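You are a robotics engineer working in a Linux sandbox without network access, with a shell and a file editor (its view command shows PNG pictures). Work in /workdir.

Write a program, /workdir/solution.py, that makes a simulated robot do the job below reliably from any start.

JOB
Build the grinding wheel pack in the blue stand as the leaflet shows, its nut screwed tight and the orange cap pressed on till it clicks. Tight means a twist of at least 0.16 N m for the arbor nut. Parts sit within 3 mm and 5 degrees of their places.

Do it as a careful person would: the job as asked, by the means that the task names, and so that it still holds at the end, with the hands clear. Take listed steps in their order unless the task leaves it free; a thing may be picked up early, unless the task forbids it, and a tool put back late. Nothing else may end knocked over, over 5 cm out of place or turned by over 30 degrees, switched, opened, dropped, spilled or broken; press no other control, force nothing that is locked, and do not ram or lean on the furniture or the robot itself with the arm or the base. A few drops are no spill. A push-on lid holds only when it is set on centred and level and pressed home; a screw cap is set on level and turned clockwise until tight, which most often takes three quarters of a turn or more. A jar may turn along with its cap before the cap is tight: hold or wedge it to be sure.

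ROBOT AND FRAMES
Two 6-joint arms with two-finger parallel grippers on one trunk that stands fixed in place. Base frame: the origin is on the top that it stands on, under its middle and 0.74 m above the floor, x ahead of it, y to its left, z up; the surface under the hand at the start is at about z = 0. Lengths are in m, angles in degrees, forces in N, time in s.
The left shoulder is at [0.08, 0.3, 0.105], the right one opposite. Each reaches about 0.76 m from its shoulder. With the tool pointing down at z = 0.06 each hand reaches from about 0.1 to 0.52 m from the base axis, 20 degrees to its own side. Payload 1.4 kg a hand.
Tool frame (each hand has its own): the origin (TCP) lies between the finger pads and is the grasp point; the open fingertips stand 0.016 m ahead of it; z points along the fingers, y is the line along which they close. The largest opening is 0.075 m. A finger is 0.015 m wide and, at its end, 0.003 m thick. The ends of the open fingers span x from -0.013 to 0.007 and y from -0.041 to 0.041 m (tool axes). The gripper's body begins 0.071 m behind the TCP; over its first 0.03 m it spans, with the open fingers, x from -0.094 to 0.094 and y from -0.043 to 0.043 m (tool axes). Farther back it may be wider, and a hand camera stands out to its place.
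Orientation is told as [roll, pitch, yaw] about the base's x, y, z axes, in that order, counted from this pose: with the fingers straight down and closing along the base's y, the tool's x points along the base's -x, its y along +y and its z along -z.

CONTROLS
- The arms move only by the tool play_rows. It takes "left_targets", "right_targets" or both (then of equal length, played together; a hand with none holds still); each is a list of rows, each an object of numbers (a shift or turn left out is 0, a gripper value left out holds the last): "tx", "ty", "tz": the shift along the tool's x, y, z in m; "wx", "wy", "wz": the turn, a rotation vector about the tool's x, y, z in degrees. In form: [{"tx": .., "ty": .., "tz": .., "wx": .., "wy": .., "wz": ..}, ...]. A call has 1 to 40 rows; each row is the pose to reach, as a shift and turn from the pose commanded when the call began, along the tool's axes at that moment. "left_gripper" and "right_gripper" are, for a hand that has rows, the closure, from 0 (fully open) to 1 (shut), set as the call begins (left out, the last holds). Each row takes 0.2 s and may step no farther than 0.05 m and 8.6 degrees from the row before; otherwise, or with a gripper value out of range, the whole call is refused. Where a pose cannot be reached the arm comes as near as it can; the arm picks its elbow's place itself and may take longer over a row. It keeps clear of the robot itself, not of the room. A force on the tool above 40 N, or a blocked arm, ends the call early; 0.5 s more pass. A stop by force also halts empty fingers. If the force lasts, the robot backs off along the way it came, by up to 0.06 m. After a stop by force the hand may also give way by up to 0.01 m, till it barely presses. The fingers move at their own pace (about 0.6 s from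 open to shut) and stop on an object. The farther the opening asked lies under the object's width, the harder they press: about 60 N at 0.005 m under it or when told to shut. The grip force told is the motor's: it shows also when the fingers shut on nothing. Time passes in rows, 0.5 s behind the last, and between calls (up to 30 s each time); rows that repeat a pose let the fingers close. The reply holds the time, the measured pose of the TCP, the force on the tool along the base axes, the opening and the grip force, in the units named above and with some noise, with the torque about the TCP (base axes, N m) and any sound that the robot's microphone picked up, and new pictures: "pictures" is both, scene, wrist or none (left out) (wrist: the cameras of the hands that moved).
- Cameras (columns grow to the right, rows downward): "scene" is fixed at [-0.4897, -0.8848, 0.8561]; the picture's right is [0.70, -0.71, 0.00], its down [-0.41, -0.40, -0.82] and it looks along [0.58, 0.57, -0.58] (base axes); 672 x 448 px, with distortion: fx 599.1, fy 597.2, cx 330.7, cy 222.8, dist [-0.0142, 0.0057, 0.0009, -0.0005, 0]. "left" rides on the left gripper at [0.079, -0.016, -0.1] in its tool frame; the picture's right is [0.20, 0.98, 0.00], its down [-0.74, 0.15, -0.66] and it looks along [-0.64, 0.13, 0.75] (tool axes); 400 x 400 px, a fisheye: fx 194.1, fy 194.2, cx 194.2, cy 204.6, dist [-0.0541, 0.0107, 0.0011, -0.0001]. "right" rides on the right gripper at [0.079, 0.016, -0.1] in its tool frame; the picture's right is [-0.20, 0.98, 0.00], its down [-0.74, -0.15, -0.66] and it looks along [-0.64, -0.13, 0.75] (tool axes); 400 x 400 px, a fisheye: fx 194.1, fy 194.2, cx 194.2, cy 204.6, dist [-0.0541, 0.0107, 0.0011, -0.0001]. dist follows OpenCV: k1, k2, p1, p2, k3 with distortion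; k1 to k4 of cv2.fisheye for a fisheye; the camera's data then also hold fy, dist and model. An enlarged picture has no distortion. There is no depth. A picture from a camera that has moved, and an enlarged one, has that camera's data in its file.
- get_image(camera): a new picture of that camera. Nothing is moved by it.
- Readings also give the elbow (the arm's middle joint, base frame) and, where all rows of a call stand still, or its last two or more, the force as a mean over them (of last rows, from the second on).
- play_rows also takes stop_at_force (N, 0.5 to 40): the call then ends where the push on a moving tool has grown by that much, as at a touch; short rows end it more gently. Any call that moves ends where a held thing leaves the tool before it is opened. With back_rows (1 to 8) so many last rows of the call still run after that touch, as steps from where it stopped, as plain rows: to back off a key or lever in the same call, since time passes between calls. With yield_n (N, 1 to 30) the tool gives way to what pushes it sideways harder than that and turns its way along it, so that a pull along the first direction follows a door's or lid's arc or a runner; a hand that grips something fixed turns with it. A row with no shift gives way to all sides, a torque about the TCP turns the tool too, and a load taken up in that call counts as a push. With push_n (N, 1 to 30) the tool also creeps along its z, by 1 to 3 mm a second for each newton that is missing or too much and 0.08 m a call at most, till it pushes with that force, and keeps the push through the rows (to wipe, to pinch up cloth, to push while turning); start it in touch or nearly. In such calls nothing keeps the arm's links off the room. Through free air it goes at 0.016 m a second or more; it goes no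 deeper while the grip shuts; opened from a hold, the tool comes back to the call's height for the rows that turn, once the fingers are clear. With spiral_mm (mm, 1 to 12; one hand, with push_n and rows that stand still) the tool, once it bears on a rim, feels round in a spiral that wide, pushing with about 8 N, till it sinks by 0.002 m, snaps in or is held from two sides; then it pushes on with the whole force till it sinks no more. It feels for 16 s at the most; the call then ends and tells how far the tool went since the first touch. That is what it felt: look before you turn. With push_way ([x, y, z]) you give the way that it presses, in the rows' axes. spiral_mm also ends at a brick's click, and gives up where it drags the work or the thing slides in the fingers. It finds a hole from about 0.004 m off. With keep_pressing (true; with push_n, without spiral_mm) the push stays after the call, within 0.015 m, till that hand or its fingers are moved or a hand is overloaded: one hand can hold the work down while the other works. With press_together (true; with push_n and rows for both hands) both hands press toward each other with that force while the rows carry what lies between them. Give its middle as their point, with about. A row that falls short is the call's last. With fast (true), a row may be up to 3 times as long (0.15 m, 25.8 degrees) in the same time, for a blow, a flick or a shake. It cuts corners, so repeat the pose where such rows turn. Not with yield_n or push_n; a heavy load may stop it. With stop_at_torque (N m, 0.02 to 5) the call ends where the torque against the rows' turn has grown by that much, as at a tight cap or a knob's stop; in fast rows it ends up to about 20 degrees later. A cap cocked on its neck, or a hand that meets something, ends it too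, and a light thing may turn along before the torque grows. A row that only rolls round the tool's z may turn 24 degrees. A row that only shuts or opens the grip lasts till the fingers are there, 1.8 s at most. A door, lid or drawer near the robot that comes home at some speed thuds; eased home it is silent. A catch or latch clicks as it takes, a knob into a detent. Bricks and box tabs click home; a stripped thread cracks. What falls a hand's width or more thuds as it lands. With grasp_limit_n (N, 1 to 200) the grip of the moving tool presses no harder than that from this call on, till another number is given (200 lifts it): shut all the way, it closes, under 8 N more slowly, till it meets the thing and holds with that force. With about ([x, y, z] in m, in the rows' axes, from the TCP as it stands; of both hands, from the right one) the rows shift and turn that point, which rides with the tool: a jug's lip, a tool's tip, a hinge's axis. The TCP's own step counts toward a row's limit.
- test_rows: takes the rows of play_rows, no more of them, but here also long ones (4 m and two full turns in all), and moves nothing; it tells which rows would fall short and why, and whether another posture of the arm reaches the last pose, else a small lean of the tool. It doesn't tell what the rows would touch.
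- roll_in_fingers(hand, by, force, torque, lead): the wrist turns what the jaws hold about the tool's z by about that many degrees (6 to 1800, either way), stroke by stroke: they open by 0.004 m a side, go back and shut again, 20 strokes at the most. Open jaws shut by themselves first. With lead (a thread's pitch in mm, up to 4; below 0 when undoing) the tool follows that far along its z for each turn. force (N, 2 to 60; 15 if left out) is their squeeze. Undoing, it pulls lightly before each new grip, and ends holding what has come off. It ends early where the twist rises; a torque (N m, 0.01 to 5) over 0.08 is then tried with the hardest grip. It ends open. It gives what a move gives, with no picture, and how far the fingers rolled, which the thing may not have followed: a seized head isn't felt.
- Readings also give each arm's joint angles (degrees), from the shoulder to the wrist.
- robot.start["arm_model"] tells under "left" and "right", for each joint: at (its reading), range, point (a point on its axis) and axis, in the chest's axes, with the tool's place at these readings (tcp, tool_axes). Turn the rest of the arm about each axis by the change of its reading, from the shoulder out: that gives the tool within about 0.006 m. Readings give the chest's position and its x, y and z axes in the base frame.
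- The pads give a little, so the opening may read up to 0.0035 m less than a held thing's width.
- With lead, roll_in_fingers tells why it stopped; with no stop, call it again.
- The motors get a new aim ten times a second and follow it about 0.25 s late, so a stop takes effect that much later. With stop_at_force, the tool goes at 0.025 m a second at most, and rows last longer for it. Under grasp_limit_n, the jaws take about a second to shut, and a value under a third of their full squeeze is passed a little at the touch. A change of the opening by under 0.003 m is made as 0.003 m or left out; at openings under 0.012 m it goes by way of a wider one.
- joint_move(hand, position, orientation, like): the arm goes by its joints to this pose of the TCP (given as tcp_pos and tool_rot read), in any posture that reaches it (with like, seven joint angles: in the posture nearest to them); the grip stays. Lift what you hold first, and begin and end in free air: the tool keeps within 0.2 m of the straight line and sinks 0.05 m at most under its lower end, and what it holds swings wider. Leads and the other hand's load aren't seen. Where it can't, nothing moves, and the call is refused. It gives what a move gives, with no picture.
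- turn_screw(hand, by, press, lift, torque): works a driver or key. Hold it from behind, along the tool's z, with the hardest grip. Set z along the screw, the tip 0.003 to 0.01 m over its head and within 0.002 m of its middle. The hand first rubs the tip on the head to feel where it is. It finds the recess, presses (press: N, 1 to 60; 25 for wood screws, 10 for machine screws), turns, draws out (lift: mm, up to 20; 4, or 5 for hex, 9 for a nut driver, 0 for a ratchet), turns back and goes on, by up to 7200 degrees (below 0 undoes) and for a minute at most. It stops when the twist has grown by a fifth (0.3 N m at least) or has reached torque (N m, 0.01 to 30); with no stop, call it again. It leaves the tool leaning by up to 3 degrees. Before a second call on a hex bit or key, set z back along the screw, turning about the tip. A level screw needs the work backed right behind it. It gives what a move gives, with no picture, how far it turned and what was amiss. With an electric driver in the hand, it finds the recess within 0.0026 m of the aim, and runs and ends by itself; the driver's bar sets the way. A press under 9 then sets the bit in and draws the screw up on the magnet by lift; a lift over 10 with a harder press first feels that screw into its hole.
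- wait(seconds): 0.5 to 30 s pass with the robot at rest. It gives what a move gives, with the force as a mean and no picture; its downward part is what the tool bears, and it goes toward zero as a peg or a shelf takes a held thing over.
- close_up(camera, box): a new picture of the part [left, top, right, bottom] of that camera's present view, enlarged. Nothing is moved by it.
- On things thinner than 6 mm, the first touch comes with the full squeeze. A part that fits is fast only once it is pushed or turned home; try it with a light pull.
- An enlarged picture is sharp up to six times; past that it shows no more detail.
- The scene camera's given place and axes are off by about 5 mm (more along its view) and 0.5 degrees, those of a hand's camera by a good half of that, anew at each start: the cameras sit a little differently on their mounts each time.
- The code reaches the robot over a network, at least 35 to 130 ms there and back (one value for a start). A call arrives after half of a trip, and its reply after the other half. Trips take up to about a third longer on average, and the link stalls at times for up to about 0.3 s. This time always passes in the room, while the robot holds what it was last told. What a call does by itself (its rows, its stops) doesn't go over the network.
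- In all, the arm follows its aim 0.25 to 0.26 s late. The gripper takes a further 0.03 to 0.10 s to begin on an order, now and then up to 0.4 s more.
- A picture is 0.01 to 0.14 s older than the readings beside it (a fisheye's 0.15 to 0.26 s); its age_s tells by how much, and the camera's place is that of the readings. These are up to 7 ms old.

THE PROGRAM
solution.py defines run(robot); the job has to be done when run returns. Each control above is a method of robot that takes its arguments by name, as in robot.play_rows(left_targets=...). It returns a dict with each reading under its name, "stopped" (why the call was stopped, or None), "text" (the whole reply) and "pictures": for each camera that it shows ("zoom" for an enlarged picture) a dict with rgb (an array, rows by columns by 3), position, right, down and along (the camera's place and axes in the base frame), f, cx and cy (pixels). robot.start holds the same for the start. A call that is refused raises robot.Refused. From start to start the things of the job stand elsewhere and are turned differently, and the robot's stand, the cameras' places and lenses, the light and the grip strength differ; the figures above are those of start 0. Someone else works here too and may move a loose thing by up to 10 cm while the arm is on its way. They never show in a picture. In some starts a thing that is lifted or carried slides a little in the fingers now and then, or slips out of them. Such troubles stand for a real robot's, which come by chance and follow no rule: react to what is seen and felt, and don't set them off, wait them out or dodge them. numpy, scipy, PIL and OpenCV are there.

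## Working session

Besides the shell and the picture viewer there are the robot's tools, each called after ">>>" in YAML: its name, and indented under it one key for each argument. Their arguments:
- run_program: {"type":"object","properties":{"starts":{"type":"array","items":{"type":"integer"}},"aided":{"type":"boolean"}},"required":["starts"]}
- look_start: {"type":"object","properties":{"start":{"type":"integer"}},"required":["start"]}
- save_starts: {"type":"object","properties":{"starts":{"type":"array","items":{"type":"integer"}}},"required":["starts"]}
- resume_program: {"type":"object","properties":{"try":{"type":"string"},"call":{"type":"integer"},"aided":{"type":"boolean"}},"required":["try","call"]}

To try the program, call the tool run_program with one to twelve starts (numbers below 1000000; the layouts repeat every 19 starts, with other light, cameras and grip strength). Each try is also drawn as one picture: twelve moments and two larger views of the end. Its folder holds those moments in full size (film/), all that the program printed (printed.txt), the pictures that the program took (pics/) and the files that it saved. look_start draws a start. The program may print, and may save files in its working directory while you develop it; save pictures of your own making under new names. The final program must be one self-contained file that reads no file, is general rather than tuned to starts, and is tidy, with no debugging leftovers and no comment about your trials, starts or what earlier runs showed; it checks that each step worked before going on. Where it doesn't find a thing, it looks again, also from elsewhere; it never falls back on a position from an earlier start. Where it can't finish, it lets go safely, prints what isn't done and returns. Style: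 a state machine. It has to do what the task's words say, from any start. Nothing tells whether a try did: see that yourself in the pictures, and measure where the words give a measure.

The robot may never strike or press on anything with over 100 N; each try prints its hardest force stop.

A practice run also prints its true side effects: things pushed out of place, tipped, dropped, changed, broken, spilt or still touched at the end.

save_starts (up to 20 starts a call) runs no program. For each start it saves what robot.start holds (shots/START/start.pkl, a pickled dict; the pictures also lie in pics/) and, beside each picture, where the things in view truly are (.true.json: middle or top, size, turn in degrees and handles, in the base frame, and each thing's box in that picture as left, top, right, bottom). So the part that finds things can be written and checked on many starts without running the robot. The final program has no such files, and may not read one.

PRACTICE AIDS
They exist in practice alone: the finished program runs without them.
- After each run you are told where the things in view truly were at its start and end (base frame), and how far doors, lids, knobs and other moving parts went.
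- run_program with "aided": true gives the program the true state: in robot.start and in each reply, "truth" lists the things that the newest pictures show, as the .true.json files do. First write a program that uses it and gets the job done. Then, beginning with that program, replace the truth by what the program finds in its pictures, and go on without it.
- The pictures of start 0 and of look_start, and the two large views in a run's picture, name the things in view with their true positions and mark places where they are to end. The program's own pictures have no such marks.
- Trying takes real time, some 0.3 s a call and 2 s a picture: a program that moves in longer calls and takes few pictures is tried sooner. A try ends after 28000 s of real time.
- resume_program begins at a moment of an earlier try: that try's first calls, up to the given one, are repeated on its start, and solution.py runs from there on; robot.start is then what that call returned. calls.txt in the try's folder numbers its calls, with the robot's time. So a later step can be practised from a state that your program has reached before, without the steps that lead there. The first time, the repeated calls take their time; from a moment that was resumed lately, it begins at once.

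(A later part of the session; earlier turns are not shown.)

>>> run_program:
  starts: [61,62,63,64,65,66,67,68,69,70,71,72]
  aided: true

```text
start 61: the program ran to its end; ended at 2213 s after 1118 calls; force stops 0; side effects: none; picture: runs/042_start61/film.png
truly, at the start (base frame, m): arbor stand middle [0.29, -0.151, 0.023], turned -88.0 degrees; grinding arbor middle [0.366, -0.486, 0.087], turned -93.0 degrees; red spacer middle [0.194, -0.506, 0.005], turned -120.0 degrees; gold flat wheel middle [0.085, -0.1, 0.005], turned 69.0 degrees; blue spacer middle [0.408, -0.268, 0.014], turned -7.0 degrees; green bevel wheel middle [0.363, 0.155, 0.014], turned -90.0 degrees; red spacer middle [0.347, -0.318, 0.013], turned 43.0 degrees; purple cup wheel middle [0.158, 0.081, 0.009], turned -132.0 degrees; yellow spacer middle [0.299, -0.457, 0.019], turned 162.0 degrees; brass washer middle [0.567, 0.101, 0.004], turned -74.0 degrees; arbor nut middle [0.362, 0.013, 0.014], turned -89.0 degrees; thread cap middle [0.2, -0.334, 0.008], turned -139.0 degrees; duster middle [0.286, 0.342, 0.023], its own corners [[0.331, 0.38, 0.001], [0.387, 0.284, 0.002], [0.283, 0.356, 0.058], [0.262, 0.445, 0.001]], 23% lying open; spacer board middle [0.328, -0.398, 0.015], turned -93.0 degrees; leaflet middle [0.554, -0.178, 0.133], turned -90.0 degrees; wheel board middle [0.32, 0.07, 0.007], turned -90.0 degrees
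truly, at the end (base frame, m): arbor stand middle [0.29, -0.151, 0.023], turned -88.0 degrees; grinding arbor middle [0.29, -0.152, 0.103], turned 121.0 degrees; gold flat wheel middle [0.29, -0.152, 0.08], turned 122.0 degrees; blue spacer middle [0.29, -0.152, 0.093], turned 159.0 degrees; green bevel wheel middle [0.29, -0.152, 0.106], turned 19.0 degrees; purple cup wheel middle [0.29, -0.152, 0.131], turned -30.0 degrees; yellow spacer middle [0.29, -0.152, 0.139], turned 18.0 degrees; brass washer middle [0.29, -0.152, 0.154], turned 68.0 degrees; arbor nut middle [0.29, -0.152, 0.165], turned 97.0 degrees; thread cap middle [0.29, -0.152, 0.181], turned -48.0 degrees; duster middle [0.286, 0.342, 0.023], its own corners [[0.331, 0.38, 0.001], [0.387, 0.284, 0.002], [0.283, 0.356, 0.058], [0.262, 0.445, 0.001]], 23% lying open; spacer board middle [0.328, -0.399, 0.015], turned -93.0 degrees; wheel board middle [0.32, 0.07, 0.007], turned -90.0 degrees
setback 83 search arbor : the box must be [left, top, right, bottom]
setback 194 pick blue spacer : the blue spacer is not where it was expected
setback 359 align brass washer : ): the held thing left the tool; the commanded pos
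setback 562 search orange cap : the box must be [left, top, right, bottom]
setback 594 search orange cap : the box must be [left, top, right, bottom]
setback 627 search orange cap : the box must be [left, top, right, bottom]
setback 660 search orange cap : the box must be [left, top, right, bottom]
setback 693 search orange cap : the box must be [left, top, right, bottom]
setback 726 search orange cap : the box must be [left, top, right, bottom]
setback 759 search orange cap : the box must be [left, top, right, bottom]
setback 791 search orange cap : the box must be [left, top, right, bottom]
setback 823 search orange cap : the box must be [left, top, right, bottom]
setback 856 search orange cap : the box must be [left, top, right, bottom]
setback 888 search orange cap : the box must be [left, top, right, bottom]
setback 921 search orange cap : the box must be [left, top, right, bottom]
setback 953 search orange cap : the box must be [left, top, right, bottom]
setback 985 search orange cap : the box must be [left, top, right, bottom]
setback 1017 search orange cap : the box must be [left, top, right, bottom]
The wheel pack is built.
calls 1102 cpu 326

start 62: the program ran to its end; ended at 1044 s after 531 calls; force stops 0; side effects: none; picture: runs/042_start62/film.png
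truly, at the start (base frame, m): arbor stand middle [0.29, 0.13, 0.023], turned -90.0 degrees; grinding arbor middle [0.363, -0.195, 0.087], turned -90.0 degrees; red spacer middle [0.251, -0.176, 0.013], turned 111.0 degrees; gold flat wheel middle [0.237, 0.328, 0.013], turned -71.0 degrees; blue spacer middle [0.367, 0.028, 0.013], turned 98.0 degrees; green bevel wheel middle [0.362, 0.455, 0.014], turned -90.0 degrees; red spacer middle [0.515, -0.13, 0.005], turned -150.0 degrees; purple cup wheel middle [0.372, 0.255, 0.017], turned -62.0 degrees; yellow spacer middle [0.07, -0.114, 0.011], turned -91.0 degrees; brass washer middle [0.346, 0.335, 0.012], turned 152.0 degrees; arbor nut middle [0.241, 0.463, 0.014], turned 104.0 degrees; thread cap middle [0.284, -0.248, 0.012], turned -76.0 degrees; wheel board middle [0.32, 0.37, 0.007], turned -90.0 degrees; leaflet middle [0.551, 0.145, 0.133], turned -88.0 degrees; spacer board middle [0.32, -0.11, 0.015], turned -90.0 degrees; duster middle [0.286, 0.642, 0.023], its own corners [[0.331, 0.68, 0.001], [0.387, 0.584, 0.002], [0.283, 0.656, 0.058], [0.262, 0.745, 0.001]], 23% lying open
truly, at the end (base frame, m): arbor stand middle [0.29, 0.13, 0.023], turned -90.0 degrees; grinding arbor middle [0.29, 0.13, 0.103], turned 105.0 degrees; gold flat wheel middle [0.29, 0.129, 0.08], turned 7.0 degrees; green bevel wheel middle [0.29, 0.129, 0.106], turned 0.0 degrees; purple cup wheel middle [0.29, 0.129, 0.131], turned 63.0 degrees; yellow spacer middle [0.29, 0.129, 0.139], turned 154.0 degrees; brass washer middle [0.29, 0.129, 0.154], turned -98.0 degrees; arbor nut middle [0.29, 0.13, 0.165], turned -127.0 degrees; thread cap middle [0.29, 0.13, 0.181], turned 133.0 degrees; duster middle [0.286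, 0.642, 0.023], its own corners [[0.331, 0.68, 0.001], [0.387, 0.584, 0.002], [0.283, 0.656, 0.058], [0.262, 0.745, 0.001]], 23% lying open; wheel board middle [0.32, 0.37, 0.007], turned -90.0 degrees; spacer board middle [0.32, -0.11, 0.015], turned -90.0 degrees
setback 480 pick orange cap : the orange cap is not where it was expected
The wheel pack is built.
calls 531 cpu 73

start 63: the program ran to its end; ended at 1115 s after 572 calls; force stops 0; side effects: none; picture: runs/042_start63/film.png
truly, at the start (base frame, m): arbor stand middle [0.248, -0.101, 0.023], turned -90.0 degrees; grinding arbor middle [0.298, -0.463, 0.087], turned -89.0 degrees; red spacer middle [0.297, -0.521, 0.009], turned 14.0 degrees; gold flat wheel middle [0.332, 0.037, 0.013], turned -23.0 degrees; blue spacer middle [0.153, -0.285, 0.012], turned -67.0 degrees; green bevel wheel middle [0.309, 0.213, 0.014], turned -92.0 degrees; red spacer middle [0.355, -0.38, 0.009], turned -105.0 degrees; purple cup wheel middle [0.477, 0.153, 0.009], turned 69.0 degrees; yellow spacer middle [0.413, -0.451, 0.011], turned -77.0 degrees; brass washer middle [0.062, 0.143, 0.004], turned -52.0 degrees; arbor nut middle [0.185, 0.221, 0.014], turned -113.0 degrees; thread cap middle [0.261, -0.218, 0.008], turned 5.0 degrees; spacer board middle [0.255, -0.378, 0.015], turned -89.0 degrees; leaflet middle [0.519, -0.116, 0.133], turned -92.0 degrees; duster middle [0.236, 0.392, 0.023], its own corners [[0.281, 0.43, 0.001], [0.337, 0.334, 0.002], [0.233, 0.406, 0.058], [0.212, 0.495, 0.001]], 23% lying open; wheel board middle [0.264, 0.129, 0.007], turned -92.0 degrees
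truly, at the end (base frame, m): arbor stand middle [0.248, -0.101, 0.023], turned -90.0 degrees; grinding arbor middle [0.248, -0.101, 0.103], turned 145.0 degrees; gold flat wheel middle [0.248, -0.101, 0.08], turned 109.0 degrees; blue spacer middle [0.248, -0.101, 0.093], turned -149.0 degrees; green bevel wheel middle [0.248, -0.101, 0.106], turned 15.0 degrees; purple cup wheel middle [0.248, -0.101, 0.131], turned -135.0 degrees; yellow spacer middle [0.248, -0.101, 0.139], turned 145.0 degrees; brass washer middle [0.248, -0.101, 0.154], turned 25.0 degrees; arbor nut middle [0.248, -0.101, 0.165], turned 74.0 degrees; thread cap middle [0.248, -0.101, 0.181], turned 38.0 degrees; duster middle [0.236, 0.392, 0.023], its own corners [[0.281, 0.43, 0.001], [0.337, 0.334, 0.002], [0.233, 0.406, 0.058], [0.212, 0.495, 0.001]], 23% lying open; spacer board middle [0.254, -0.381, 0.015], turned -88.0 degrees; wheel board middle [0.264, 0.13, 0.007], turned -92.0 degrees
The wheel pack is built.
calls 572 cpu 88

start 64: the program ran to its end; ended at 1130 s after 597 calls; force stops 0; side effects: none; picture: runs/042_start64/film.png
truly, at the start (base frame, m): arbor stand middle [0.28, 0.025, 0.023], turned -82.0 degrees; grinding arbor middle [0.363, -0.295, 0.087], turned -90.0 degrees; gold flat wheel middle [0.152, 0.2, 0.005], turned 3.0 degrees; blue spacer middle [0.407, -0.172, 0.016], turned 88.0 degrees; green bevel wheel middle [0.336, 0.351, 0.014], turned -83.0 degrees; red spacer middle [0.282, -0.403, 0.005], turned -23.0 degrees; purple cup wheel middle [0.524, 0.406, 0.009], turned -15.0 degrees; yellow spacer middle [0.305, -0.347, 0.017], turned -39.0 degrees; brass washer middle [0.445, 0.332, 0.004], turned -46.0 degrees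; arbor nut middle [0.152, 0.399, 0.006], turned 112.0 degrees; thread cap middle [0.07, -0.154, 0.008], turned 145.0 degrees; wheel board middle [0.304, 0.262, 0.007], turned -83.0 degrees; spacer board middle [0.32, -0.21, 0.015], turned -90.0 degrees; duster middle [0.286, 0.542, 0.023], its own corners [[0.331, 0.58, 0.001], [0.387, 0.484, 0.002], [0.283, 0.556, 0.058], [0.262, 0.645, 0.001]], 23% lying open; leaflet middle [0.582, 0.05, 0.133], turned -90.0 degrees
truly, at the end (base frame, m): arbor stand middle [0.28, 0.025, 0.023], turned -82.0 degrees; gold flat wheel middle [0.28, 0.025, 0.08], turned 74.0 degrees; green bevel wheel middle [0.28, 0.025, 0.106], turned 0.0 degrees; purple cup wheel middle [0.28, 0.025, 0.131], turned 67.0 degrees; yellow spacer middle [0.28, 0.025, 0.139], turned 169.0 degrees; brass washer middle [0.28, 0.025, 0.154], turned 44.0 degrees; arbor nut middle [0.28, 0.025, 0.165], turned 119.0 degrees; thread cap middle [0.28, 0.025, 0.181], turned -148.0 degrees; duster middle [0.286, 0.542, 0.023], its own corners [[0.331, 0.58, 0.001], [0.387, 0.484, 0.002], [0.283, 0.556, 0.058], [0.262, 0.645, 0.001]], 23% lying open; wheel board middle [0.304, 0.262, 0.007], turned -83.0 degrees; spacer board middle [0.32, -0.21, 0.015], turned -90.0 degrees
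setback 280 slide second red spacer : the second red spacer caught on its way down
The wheel pack is built.
calls 597 cpu 89

start 65: the program ran to its end; ended at 1058 s after 549 calls; force stops 0; side effects: none; picture: runs/042_start65/film.png
truly, at the start (base frame, m): arbor stand middle [0.298, -0.071, 0.023], turned -74.0 degrees; grinding arbor middle [0.363, -0.395, 0.087], turned -90.0 degrees; red spacer middle [0.306, -0.439, 0.013], turned -94.0 degrees; gold flat wheel middle [0.064, 0.154, 0.005], turned 35.0 degrees; blue spacer middle [0.363, -0.334, 0.016], turned -8.0 degrees; green bevel wheel middle [0.365, 0.257, 0.014], turned -89.0 degrees; red spacer middle [0.47, -0.391, 0.005], turned 129.0 degrees; purple cup wheel middle [0.146, -0.007, 0.009], turned -56.0 degrees; yellow spacer middle [0.204, -0.296, 0.011], turned 180.0 degrees; brass washer middle [0.366, 0.172, 0.012], turned -89.0 degrees; arbor nut middle [0.371, 0.097, 0.014], turned -66.0 degrees; thread cap middle [0.143, -0.434, 0.008], turned -48.0 degrees; spacer board middle [0.32, -0.31, 0.015], turned -90.0 degrees; wheel board middle [0.324, 0.171, 0.007], turned -89.0 degrees; duster middle [0.286, 0.442, 0.023], its own corners [[0.331, 0.48, 0.001], [0.387, 0.384, 0.002], [0.283, 0.456, 0.058], [0.262, 0.545, 0.001]], 23% lying open; leaflet middle [0.539, -0.074, 0.133], turned -89.0 degrees
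truly, at the end (base frame, m): arbor stand middle [0.298, -0.071, 0.023], turned -74.0 degrees; gold flat wheel middle [0.298, -0.071, 0.08], turned 152.0 degrees; green bevel wheel middle [0.298, -0.071, 0.106], turned 69.0 degrees; purple cup wheel middle [0.298, -0.071, 0.131], turned 97.0 degrees; yellow spacer middle [0.298, -0.071, 0.139], turned 55.0 degrees; brass washer middle [0.298, -0.071, 0.154], turned 59.0 degrees; arbor nut middle [0.298, -0.071, 0.165], turned 161.0 degrees; thread cap middle [0.298, -0.071, 0.181], turned 81.0 degrees; duster middle [0.286, 0.442, 0.023], its own corners [[0.331, 0.48, 0.001], [0.387, 0.384, 0.002], [0.283, 0.456, 0.058], [0.262, 0.545, 0.001]], 23% lying open; spacer board middle [0.32, -0.31, 0.015], turned -90.0 degrees; wheel board middle [0.324, 0.172, 0.007], turned -89.0 degrees
setback 218 align green bevel wheel : ): the held thing left the tool; the commanded pos
setback 313 pick yellow spacer : the yellow spacer is not where it was expected
The wheel pack is built.
calls 549 cpu 77

start 66: the program ran to its end; ended at 1096 s after 549 calls; force stops 0; side effects: none; picture: runs/042_start66/film.png
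truly, at the start (base frame, m): arbor stand middle [0.282, -0.077, 0.023], turned -93.0 degrees; grinding arbor middle [0.366, -0.384, 0.087], turned -85.0 degrees; red spacer middle [0.237, -0.308, 0.013], turned 51.0 degrees; gold flat wheel middle [0.377, 0.117, 0.013], turned -180.0 degrees; blue spacer middle [0.337, -0.251, 0.016], turned -146.0 degrees; green bevel wheel middle [0.379, 0.245, 0.014], turned -95.0 degrees; red spacer middle [0.236, -0.381, 0.013], turned 136.0 degrees; purple cup wheel middle [0.283, 0.303, 0.015], turned 177.0 degrees; brass washer middle [0.396, -0.034, 0.004], turned -89.0 degrees; arbor nut middle [0.263, 0.031, 0.012], turned -92.0 degrees; thread cap middle [0.403, -0.202, 0.013], turned 46.0 degrees; spacer board middle [0.316, -0.303, 0.015], turned -85.0 degrees; wheel board middle [0.33, 0.164, 0.007], turned -95.0 degrees; duster middle [0.286, 0.442, 0.023], its own corners [[0.331, 0.48, 0.001], [0.387, 0.384, 0.002], [0.283, 0.456, 0.058], [0.262, 0.545, 0.001]], 23% lying open; leaflet middle [0.572, -0.095, 0.133], turned -91.0 degrees
truly, at the end (base frame, m): arbor stand middle [0.282, -0.077, 0.023], turned -93.0 degrees; grinding arbor middle [0.282, -0.077, 0.103], turned 118.0 degrees; gold flat wheel middle [0.282, -0.077, 0.08], turned -53.0 degrees; green bevel wheel middle [0.282, -0.077, 0.106], turned 0.0 degrees; purple cup wheel middle [0.282, -0.077, 0.131], turned -171.0 degrees; yellow spacer middle [0.282, -0.077, 0.139], turned 138.0 degrees; brass washer middle [0.282, -0.077, 0.154], turned 48.0 degrees; arbor nut middle [0.282, -0.077, 0.165], turned 77.0 degrees; thread cap middle [0.282, -0.077, 0.181], turned 70.0 degrees; duster middle [0.286, 0.442, 0.023], its own corners [[0.331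, 0.48, 0.001], [0.387, 0.384, 0.002], [0.283, 0.456, 0.058], [0.262, 0.545, 0.001]], 23% lying open; spacer board middle [0.316, -0.303, 0.015], turned -85.0 degrees; wheel board middle [0.33, 0.164, 0.007], turned -95.0 degrees
setback 176 pick blue spacer : the blue spacer is not where it was expected
The wheel pack is built.
calls 549 cpu 79

start 67: the program ran to its end; ended at 1019 s after 531 calls; force stops 0; side effects: none; picture: runs/042_start67/film.png
truly, at the start (base frame, m): arbor stand middle [0.319, -0.179, 0.023], turned -94.0 degrees; grinding arbor middle [0.362, -0.495, 0.087], turned -90.0 degrees; red spacer middle [0.457, -0.529, 0.005], turned -178.0 degrees; gold flat wheel middle [0.216, 0.002, 0.013], turned 110.0 degrees; blue spacer middle [0.225, -0.629, 0.008], turned 13.0 degrees; green bevel wheel middle [0.348, 0.127, 0.014], turned -93.0 degrees; red spacer middle [0.122, -0.508, 0.005], turned -77.0 degrees; purple cup wheel middle [0.21, 0.086, 0.015], turned 168.0 degrees; yellow spacer middle [0.359, -0.348, 0.019], turned -32.0 degrees; brass washer middle [0.394, 0.027, 0.01], turned -123.0 degrees; arbor nut middle [0.368, -0.043, 0.014], turned 175.0 degrees; thread cap middle [0.234, -0.424, 0.016], turned -92.0 degrees; duster middle [0.286, 0.342, 0.023], its own corners [[0.331, 0.38, 0.001], [0.387, 0.284, 0.002], [0.283, 0.356, 0.058], [0.262, 0.445, 0.001]], 23% lying open; spacer board middle [0.32, -0.41, 0.015], turned -90.0 degrees; leaflet middle [0.569, -0.166, 0.133], turned -93.0 degrees; wheel board middle [0.301, 0.044, 0.007], turned -93.0 degrees
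truly, at the end (base frame, m): arbor stand middle [0.319, -0.18, 0.023], turned -94.0 degrees; grinding arbor middle [0.319, -0.18, 0.103], turned 116.0 degrees; gold flat wheel middle [0.32, -0.18, 0.08], turned -120.0 degrees; blue spacer middle [0.32, -0.18, 0.093], turned -81.0 degrees; green bevel wheel middle [0.32, -0.18, 0.106], turned 52.0 degrees; purple cup wheel middle [0.32, -0.18, 0.131], turned -56.0 degrees; yellow spacer middle [0.32, -0.18, 0.139], turned -176.0 degrees; brass washer middle [0.32, -0.18, 0.154], turned 34.0 degrees; arbor nut middle [0.319, -0.18, 0.165], turned -3.0 degrees; thread cap middle [0.319, -0.18, 0.181], turned -7.0 degrees; duster middle [0.286, 0.342, 0.023], its own corners [[0.331, 0.38, 0.001], [0.387, 0.284, 0.002], [0.283, 0.356, 0.058], [0.262, 0.445, 0.001]], 23% lying open; spacer board middle [0.32, -0.41, 0.015], turned -90.0 degrees; wheel board middle [0.301, 0.044, 0.007], turned -93.0 degrees
The wheel pack is built.
calls 531 cpu 69

start 68: the program ran to its end; ended at 1170 s after 602 calls; force stops 0; side effects: none; picture: runs/042_start68/film.png
truly, at the start (base frame, m): arbor stand middle [0.293, -0.179, 0.023], turned -90.0 degrees; grinding arbor middle [0.354, -0.494, 0.087], turned -94.0 degrees; red spacer middle [0.177, -0.373, 0.005], turned 158.0 degrees; gold flat wheel middle [0.373, -0.042, 0.013], turned 7.0 degrees; blue spacer middle [0.165, -0.439, 0.008], turned -37.0 degrees; green bevel wheel middle [0.363, 0.155, 0.014], turned -90.0 degrees; red spacer middle [0.288, -0.648, 0.005], turned 27.0 degrees; purple cup wheel middle [0.111, -0.097, 0.009], turned 176.0 degrees; yellow spacer middle [0.391, -0.295, 0.019], turned -69.0 degrees; brass washer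 middle [0.094, 0.098, 0.004], turned -94.0 degrees; arbor nut middle [0.563, 0.131, 0.006], turned -109.0 degrees; duster middle [0.286, 0.342, 0.023], its own corners [[0.331, 0.38, 0.001], [0.387, 0.284, 0.002], [0.283, 0.356, 0.058], [0.262, 0.445, 0.001]], 23% lying open; spacer board middle [0.317, -0.406, 0.015], turned -94.0 degrees; leaflet middle [0.573, -0.162, 0.133], turned -87.0 degrees; wheel board middle [0.32, 0.07, 0.007], turned -90.0 degrees
truly, at the end (base frame, m): arbor stand middle [0.293, -0.178, 0.023], turned -90.0 degrees; grinding arbor middle [0.293, -0.178, 0.103], turned 121.0 degrees; red spacer middle [0.293, -0.178, 0.117], turned 85.0 degrees; gold flat wheel middle [0.294, -0.178, 0.08], turned 148.0 degrees; blue spacer middle [0.294, -0.178, 0.093], turned -138.0 degrees; green bevel wheel middle [0.294, -0.178, 0.106], turned 32.0 degrees; red spacer middle [0.294, -0.178, 0.07], turned -96.0 degrees; purple cup wheel middle [0.293, -0.178, 0.131], turned -38.0 degrees; yellow spacer middle [0.293, -0.178, 0.139], turned 111.0 degrees; brass washer middle [0.293, -0.178, 0.154], turned -8.0 degrees; arbor nut middle [0.293, -0.178, 0.165], turned -1.0 degrees; thread cap middle [0.293, -0.178, 0.181], turned -28.0 degrees; duster middle [0.286, 0.342, 0.023], its own corners [[0.331, 0.38, 0.001], [0.387, 0.284, 0.002], [0.283, 0.356, 0.058], [0.262, 0.445, 0.001]], 23% lying open; spacer board middle [0.317, -0.406, 0.015], turned -94.0 degrees; wheel board middle [0.32, 0.07, 0.007], turned -90.0 degrees
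The wheel pack is built.
calls 602 cpu 85

start 69: the program ran to its end; ended at 1037 s after 543 calls; force stops 0; side effects: none; picture: runs/042_start69/film.png
truly, at the start (base frame, m): arbor stand middle [0.295, 0.012, 0.023], turned -88.0 degrees; grinding arbor middle [0.363, -0.295, 0.087], turned -90.0 degrees; red spacer middle [0.479, -0.233, 0.005], turned -108.0 degrees; gold flat wheel middle [0.114, 0.152, 0.005], turned 170.0 degrees; blue spacer middle [0.244, -0.353, 0.012], turned 24.0 degrees; green bevel wheel middle [0.368, 0.338, 0.014], turned -90.0 degrees; red spacer middle [0.411, -0.405, 0.005], turned 126.0 degrees; purple cup wheel middle [0.38, 0.183, 0.017], turned 2.0 degrees; yellow spacer middle [0.223, -0.168, 0.016], turned 96.0 degrees; brass washer middle [0.495, 0.406, 0.004], turned 43.0 degrees; arbor nut middle [0.292, 0.193, 0.014], turned -32.0 degrees; thread cap middle [0.422, -0.145, 0.008], turned -118.0 degrees; wheel board middle [0.326, 0.253, 0.007], turned -90.0 degrees; spacer board middle [0.32, -0.21, 0.015], turned -90.0 degrees; duster middle [0.286, 0.542, 0.023], its own corners [[0.331, 0.58, 0.001], [0.387, 0.484, 0.002], [0.283, 0.556, 0.058], [0.262, 0.645, 0.001]], 23% lying open; leaflet middle [0.583, 0.022, 0.133], turned -95.0 degrees
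truly, at the end (base frame, m): arbor stand middle [0.295, 0.012, 0.023], turned -88.0 degrees; grinding arbor middle [0.295, 0.012, 0.103], turned 172.0 degrees; red spacer middle [0.294, 0.012, 0.117], turned 99.0 degrees; gold flat wheel middle [0.294, 0.012, 0.08], turned -18.0 degrees; green bevel wheel middle [0.294, 0.012, 0.106], turned 65.0 degrees; purple cup wheel middle [0.294, 0.012, 0.131], turned -176.0 degrees; yellow spacer middle [0.294, 0.012, 0.139], turned -31.0 degrees; brass washer middle [0.294, 0.012, 0.154], turned -169.0 degrees; arbor nut middle [0.295, 0.012, 0.165], turned -142.0 degrees; thread cap middle [0.295, 0.012, 0.181], turned -68.0 degrees; duster middle [0.286, 0.542, 0.023], its own corners [[0.331, 0.58, 0.001], [0.387, 0.484, 0.002], [0.283, 0.556, 0.058], [0.262, 0.645, 0.001]], 23% lying open; wheel board middle [0.326, 0.253, 0.007], turned -90.0 degrees; spacer board middle [0.32, -0.21, 0.015], turned -90.0 degrees
The wheel pack is built.
calls 543 cpu 72

start 70: the program ran to its end; ended at 1062 s after 530 calls; force stops 0; side effects: none; picture: runs/042_start70/film.png
truly, at the start (base frame, m): arbor stand middle [0.318, -0.088, 0.023], turned -88.0 degrees; grinding arbor middle [0.363, -0.395, 0.087], turned -90.0 degrees; red spacer middle [0.16, -0.405, 0.005], turned -116.0 degrees; gold flat wheel middle [0.072, 0.078, 0.005], turned 6.0 degrees; blue spacer middle [0.154, -0.114, 0.008], turned 140.0 degrees; green bevel wheel middle [0.38, 0.244, 0.014], turned -90.0 degrees; red spacer middle [0.235, -0.401, 0.013], turned -26.0 degrees; purple cup wheel middle [0.155, 0.063, 0.009], turned 97.0 degrees; yellow spacer middle [0.235, -0.343, 0.019], turned -81.0 degrees; brass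 washer middle [0.163, 0.22, 0.004], turned 143.0 degrees; arbor nut middle [0.36, 0.069, 0.014], turned 62.0 degrees; thread cap middle [0.309, -0.271, 0.016], turned 153.0 degrees; spacer board middle [0.32, -0.31, 0.015], turned -90.0 degrees; wheel board middle [0.338, 0.159, 0.007], turned -90.0 degrees; duster middle [0.286, 0.442, 0.023], its own corners [[0.331, 0.48, 0.001], [0.387, 0.384, 0.002], [0.283, 0.456, 0.058], [0.262, 0.545, 0.001]], 23% lying open; leaflet middle [0.584, -0.06, 0.133], turned -91.0 degrees
truly, at the end (base frame, m): arbor stand middle [0.318, -0.088, 0.023], turned -88.0 degrees; grinding arbor middle [0.318, -0.088, 0.103], turned 138.0 degrees; red spacer middle [0.319, -0.088, 0.117], turned -135.0 degrees; gold flat wheel middle [0.319, -0.088, 0.08], turned -123.0 degrees; blue spacer middle [0.319, -0.088, 0.093], turned -33.0 degrees; green bevel wheel middle [0.319, -0.088, 0.106], turned 37.0 degrees; purple cup wheel middle [0.319, -0.088, 0.131], turned -81.0 degrees; yellow spacer middle [0.319, -0.088, 0.139], turned 175.0 degrees; brass washer middle [0.319, -0.088, 0.154], turned -125.0 degrees; arbor nut middle [0.318, -0.088, 0.165], turned -83.0 degrees; thread cap middle [0.318, -0.088, 0.181], turned -174.0 degrees; duster middle [0.286, 0.442, 0.023], its own corners [[0.331, 0.48, 0.001], [0.387, 0.384, 0.002], [0.283, 0.456, 0.058], [0.262, 0.545, 0.001]], 23% lying open; spacer board middle [0.32, -0.31, 0.015], turned -90.0 degrees; wheel board middle [0.338, 0.159, 0.007], turned -90.0 degrees
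The wheel pack is built.
calls 530 cpu 69

start 71: the program ran to its end; ended at 1006 s after 518 calls; force stops 0; side effects: none; picture: runs/042_start71/film.png
truly, at the start (base frame, m): arbor stand middle [0.221, -0.13, 0.023], turned -97.0 degrees; grinding arbor middle [0.313, -0.445, 0.087], turned -90.0 degrees; red spacer middle [0.296, -0.585, 0.005], turned 154.0 degrees; gold flat wheel middle [0.185, 0.056, 0.013], turned -168.0 degrees; blue spacer middle [0.058, -0.464, 0.008], turned -158.0 degrees; green bevel wheel middle [0.306, 0.198, 0.014], turned -89.0 degrees; red spacer middle [0.346, -0.237, 0.013], turned -58.0 degrees; purple cup wheel middle [0.12, 0.162, 0.009], turned 142.0 degrees; yellow spacer middle [0.341, -0.089, 0.011], turned -76.0 degrees; brass washer middle [0.33, 0.071, 0.012], turned 165.0 degrees; arbor nut middle [0.221, 0.231, 0.014], turned 140.0 degrees; thread cap middle [0.198, -0.443, 0.016], turned -159.0 degrees; spacer board middle [0.27, -0.36, 0.015], turned -90.0 degrees; duster middle [0.236, 0.392, 0.023], its own corners [[0.281, 0.43, 0.001], [0.337, 0.334, 0.002], [0.233, 0.406, 0.058], [0.212, 0.495, 0.001]], 23% lying open; leaflet middle [0.507, -0.101, 0.133], turned -86.0 degrees; wheel board middle [0.264, 0.112, 0.007], turned -89.0 degrees
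truly, at the end (base frame, m): arbor stand middle [0.221, -0.13, 0.023], turned -97.0 degrees; grinding arbor middle [0.221, -0.13, 0.103], turned 135.0 degrees; gold flat wheel middle [0.221, -0.129, 0.08], turned -27.0 degrees; green bevel wheel middle [0.221, -0.129, 0.106], turned 11.0 degrees; purple cup wheel middle [0.221, -0.129, 0.131], turned -139.0 degrees; yellow spacer middle [0.221, -0.129, 0.139], turned 52.0 degrees; brass washer middle [0.221, -0.13, 0.154], turned -76.0 degrees; arbor nut middle [0.221, -0.13, 0.165], turned -46.0 degrees; thread cap middle [0.221, -0.13, 0.181], turned -43.0 degrees; duster middle [0.236, 0.392, 0.023], its own corners [[0.281, 0.43, 0.001], [0.337, 0.334, 0.002], [0.233, 0.406, 0.058], [0.212, 0.495, 0.001]], 23% lying open; spacer board middle [0.27, -0.36, 0.015], turned -90.0 degrees; wheel board middle [0.265, 0.112, 0.007], turned -89.0 degrees
The wheel pack is built.
calls 518 cpu 70

start 72: the program ran to its end; ended at 1080 s after 541 calls; force stops 0; side effects: none; picture: runs/042_start72/film.png
truly, at the start (base frame, m): arbor stand middle [0.297, 0.033, 0.023], turned -88.0 degrees; grinding arbor middle [0.363, -0.295, 0.087], turned -90.0 degrees; red spacer middle [0.458, -0.275, 0.005], turned -28.0 degrees; gold flat wheel middle [0.289, 0.206, 0.013], turned -168.0 degrees; blue spacer middle [0.282, -0.185, 0.016], turned -101.0 degrees; green bevel wheel middle [0.354, 0.338, 0.014], turned -92.0 degrees; red spacer middle [0.227, -0.415, 0.005], turned -70.0 degrees; purple cup wheel middle [0.232, 0.361, 0.017], turned -21.0 degrees; yellow spacer middle [0.254, -0.088, 0.019], turned 14.0 degrees; brass washer middle [0.357, 0.454, 0.004], turned 174.0 degrees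; arbor nut middle [0.527, 0.308, 0.006], turned 37.0 degrees; thread cap middle [0.087, -0.138, 0.008], turned -150.0 degrees; wheel board middle [0.309, 0.254, 0.007], turned -92.0 degrees; spacer board middle [0.32, -0.21, 0.015], turned -90.0 degrees; duster middle [0.286, 0.542, 0.023], its own corners [[0.331, 0.58, 0.001], [0.387, 0.484, 0.002], [0.283, 0.556, 0.058], [0.262, 0.645, 0.001]], 23% lying open; leaflet middle [0.574, 0.04, 0.133], turned -90.0 degrees
truly, at the end (base frame, m): arbor stand middle [0.297, 0.033, 0.023], turned -88.0 degrees; green bevel wheel middle [0.297, 0.033, 0.106], turned -2.0 degrees; purple cup wheel middle [0.297, 0.033, 0.131], turned 27.0 degrees; yellow spacer middle [0.297, 0.033, 0.139], turned 166.0 degrees; brass washer middle [0.297, 0.033, 0.154], turned 178.0 degrees; arbor nut middle [0.297, 0.033, 0.165], turned -92.0 degrees; thread cap middle [0.297, 0.033, 0.181], turned -147.0 degrees; duster middle [0.286, 0.542, 0.023], its own corners [[0.331, 0.58, 0.001], [0.387, 0.484, 0.002], [0.283, 0.556, 0.058], [0.262, 0.645, 0.001]], 23% lying open; wheel board middle [0.309, 0.254, 0.007], turned -92.0 degrees; spacer board middle [0.32, -0.21, 0.015], turned -90.0 degrees
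The wheel pack is built.
calls 541 cpu 74
```

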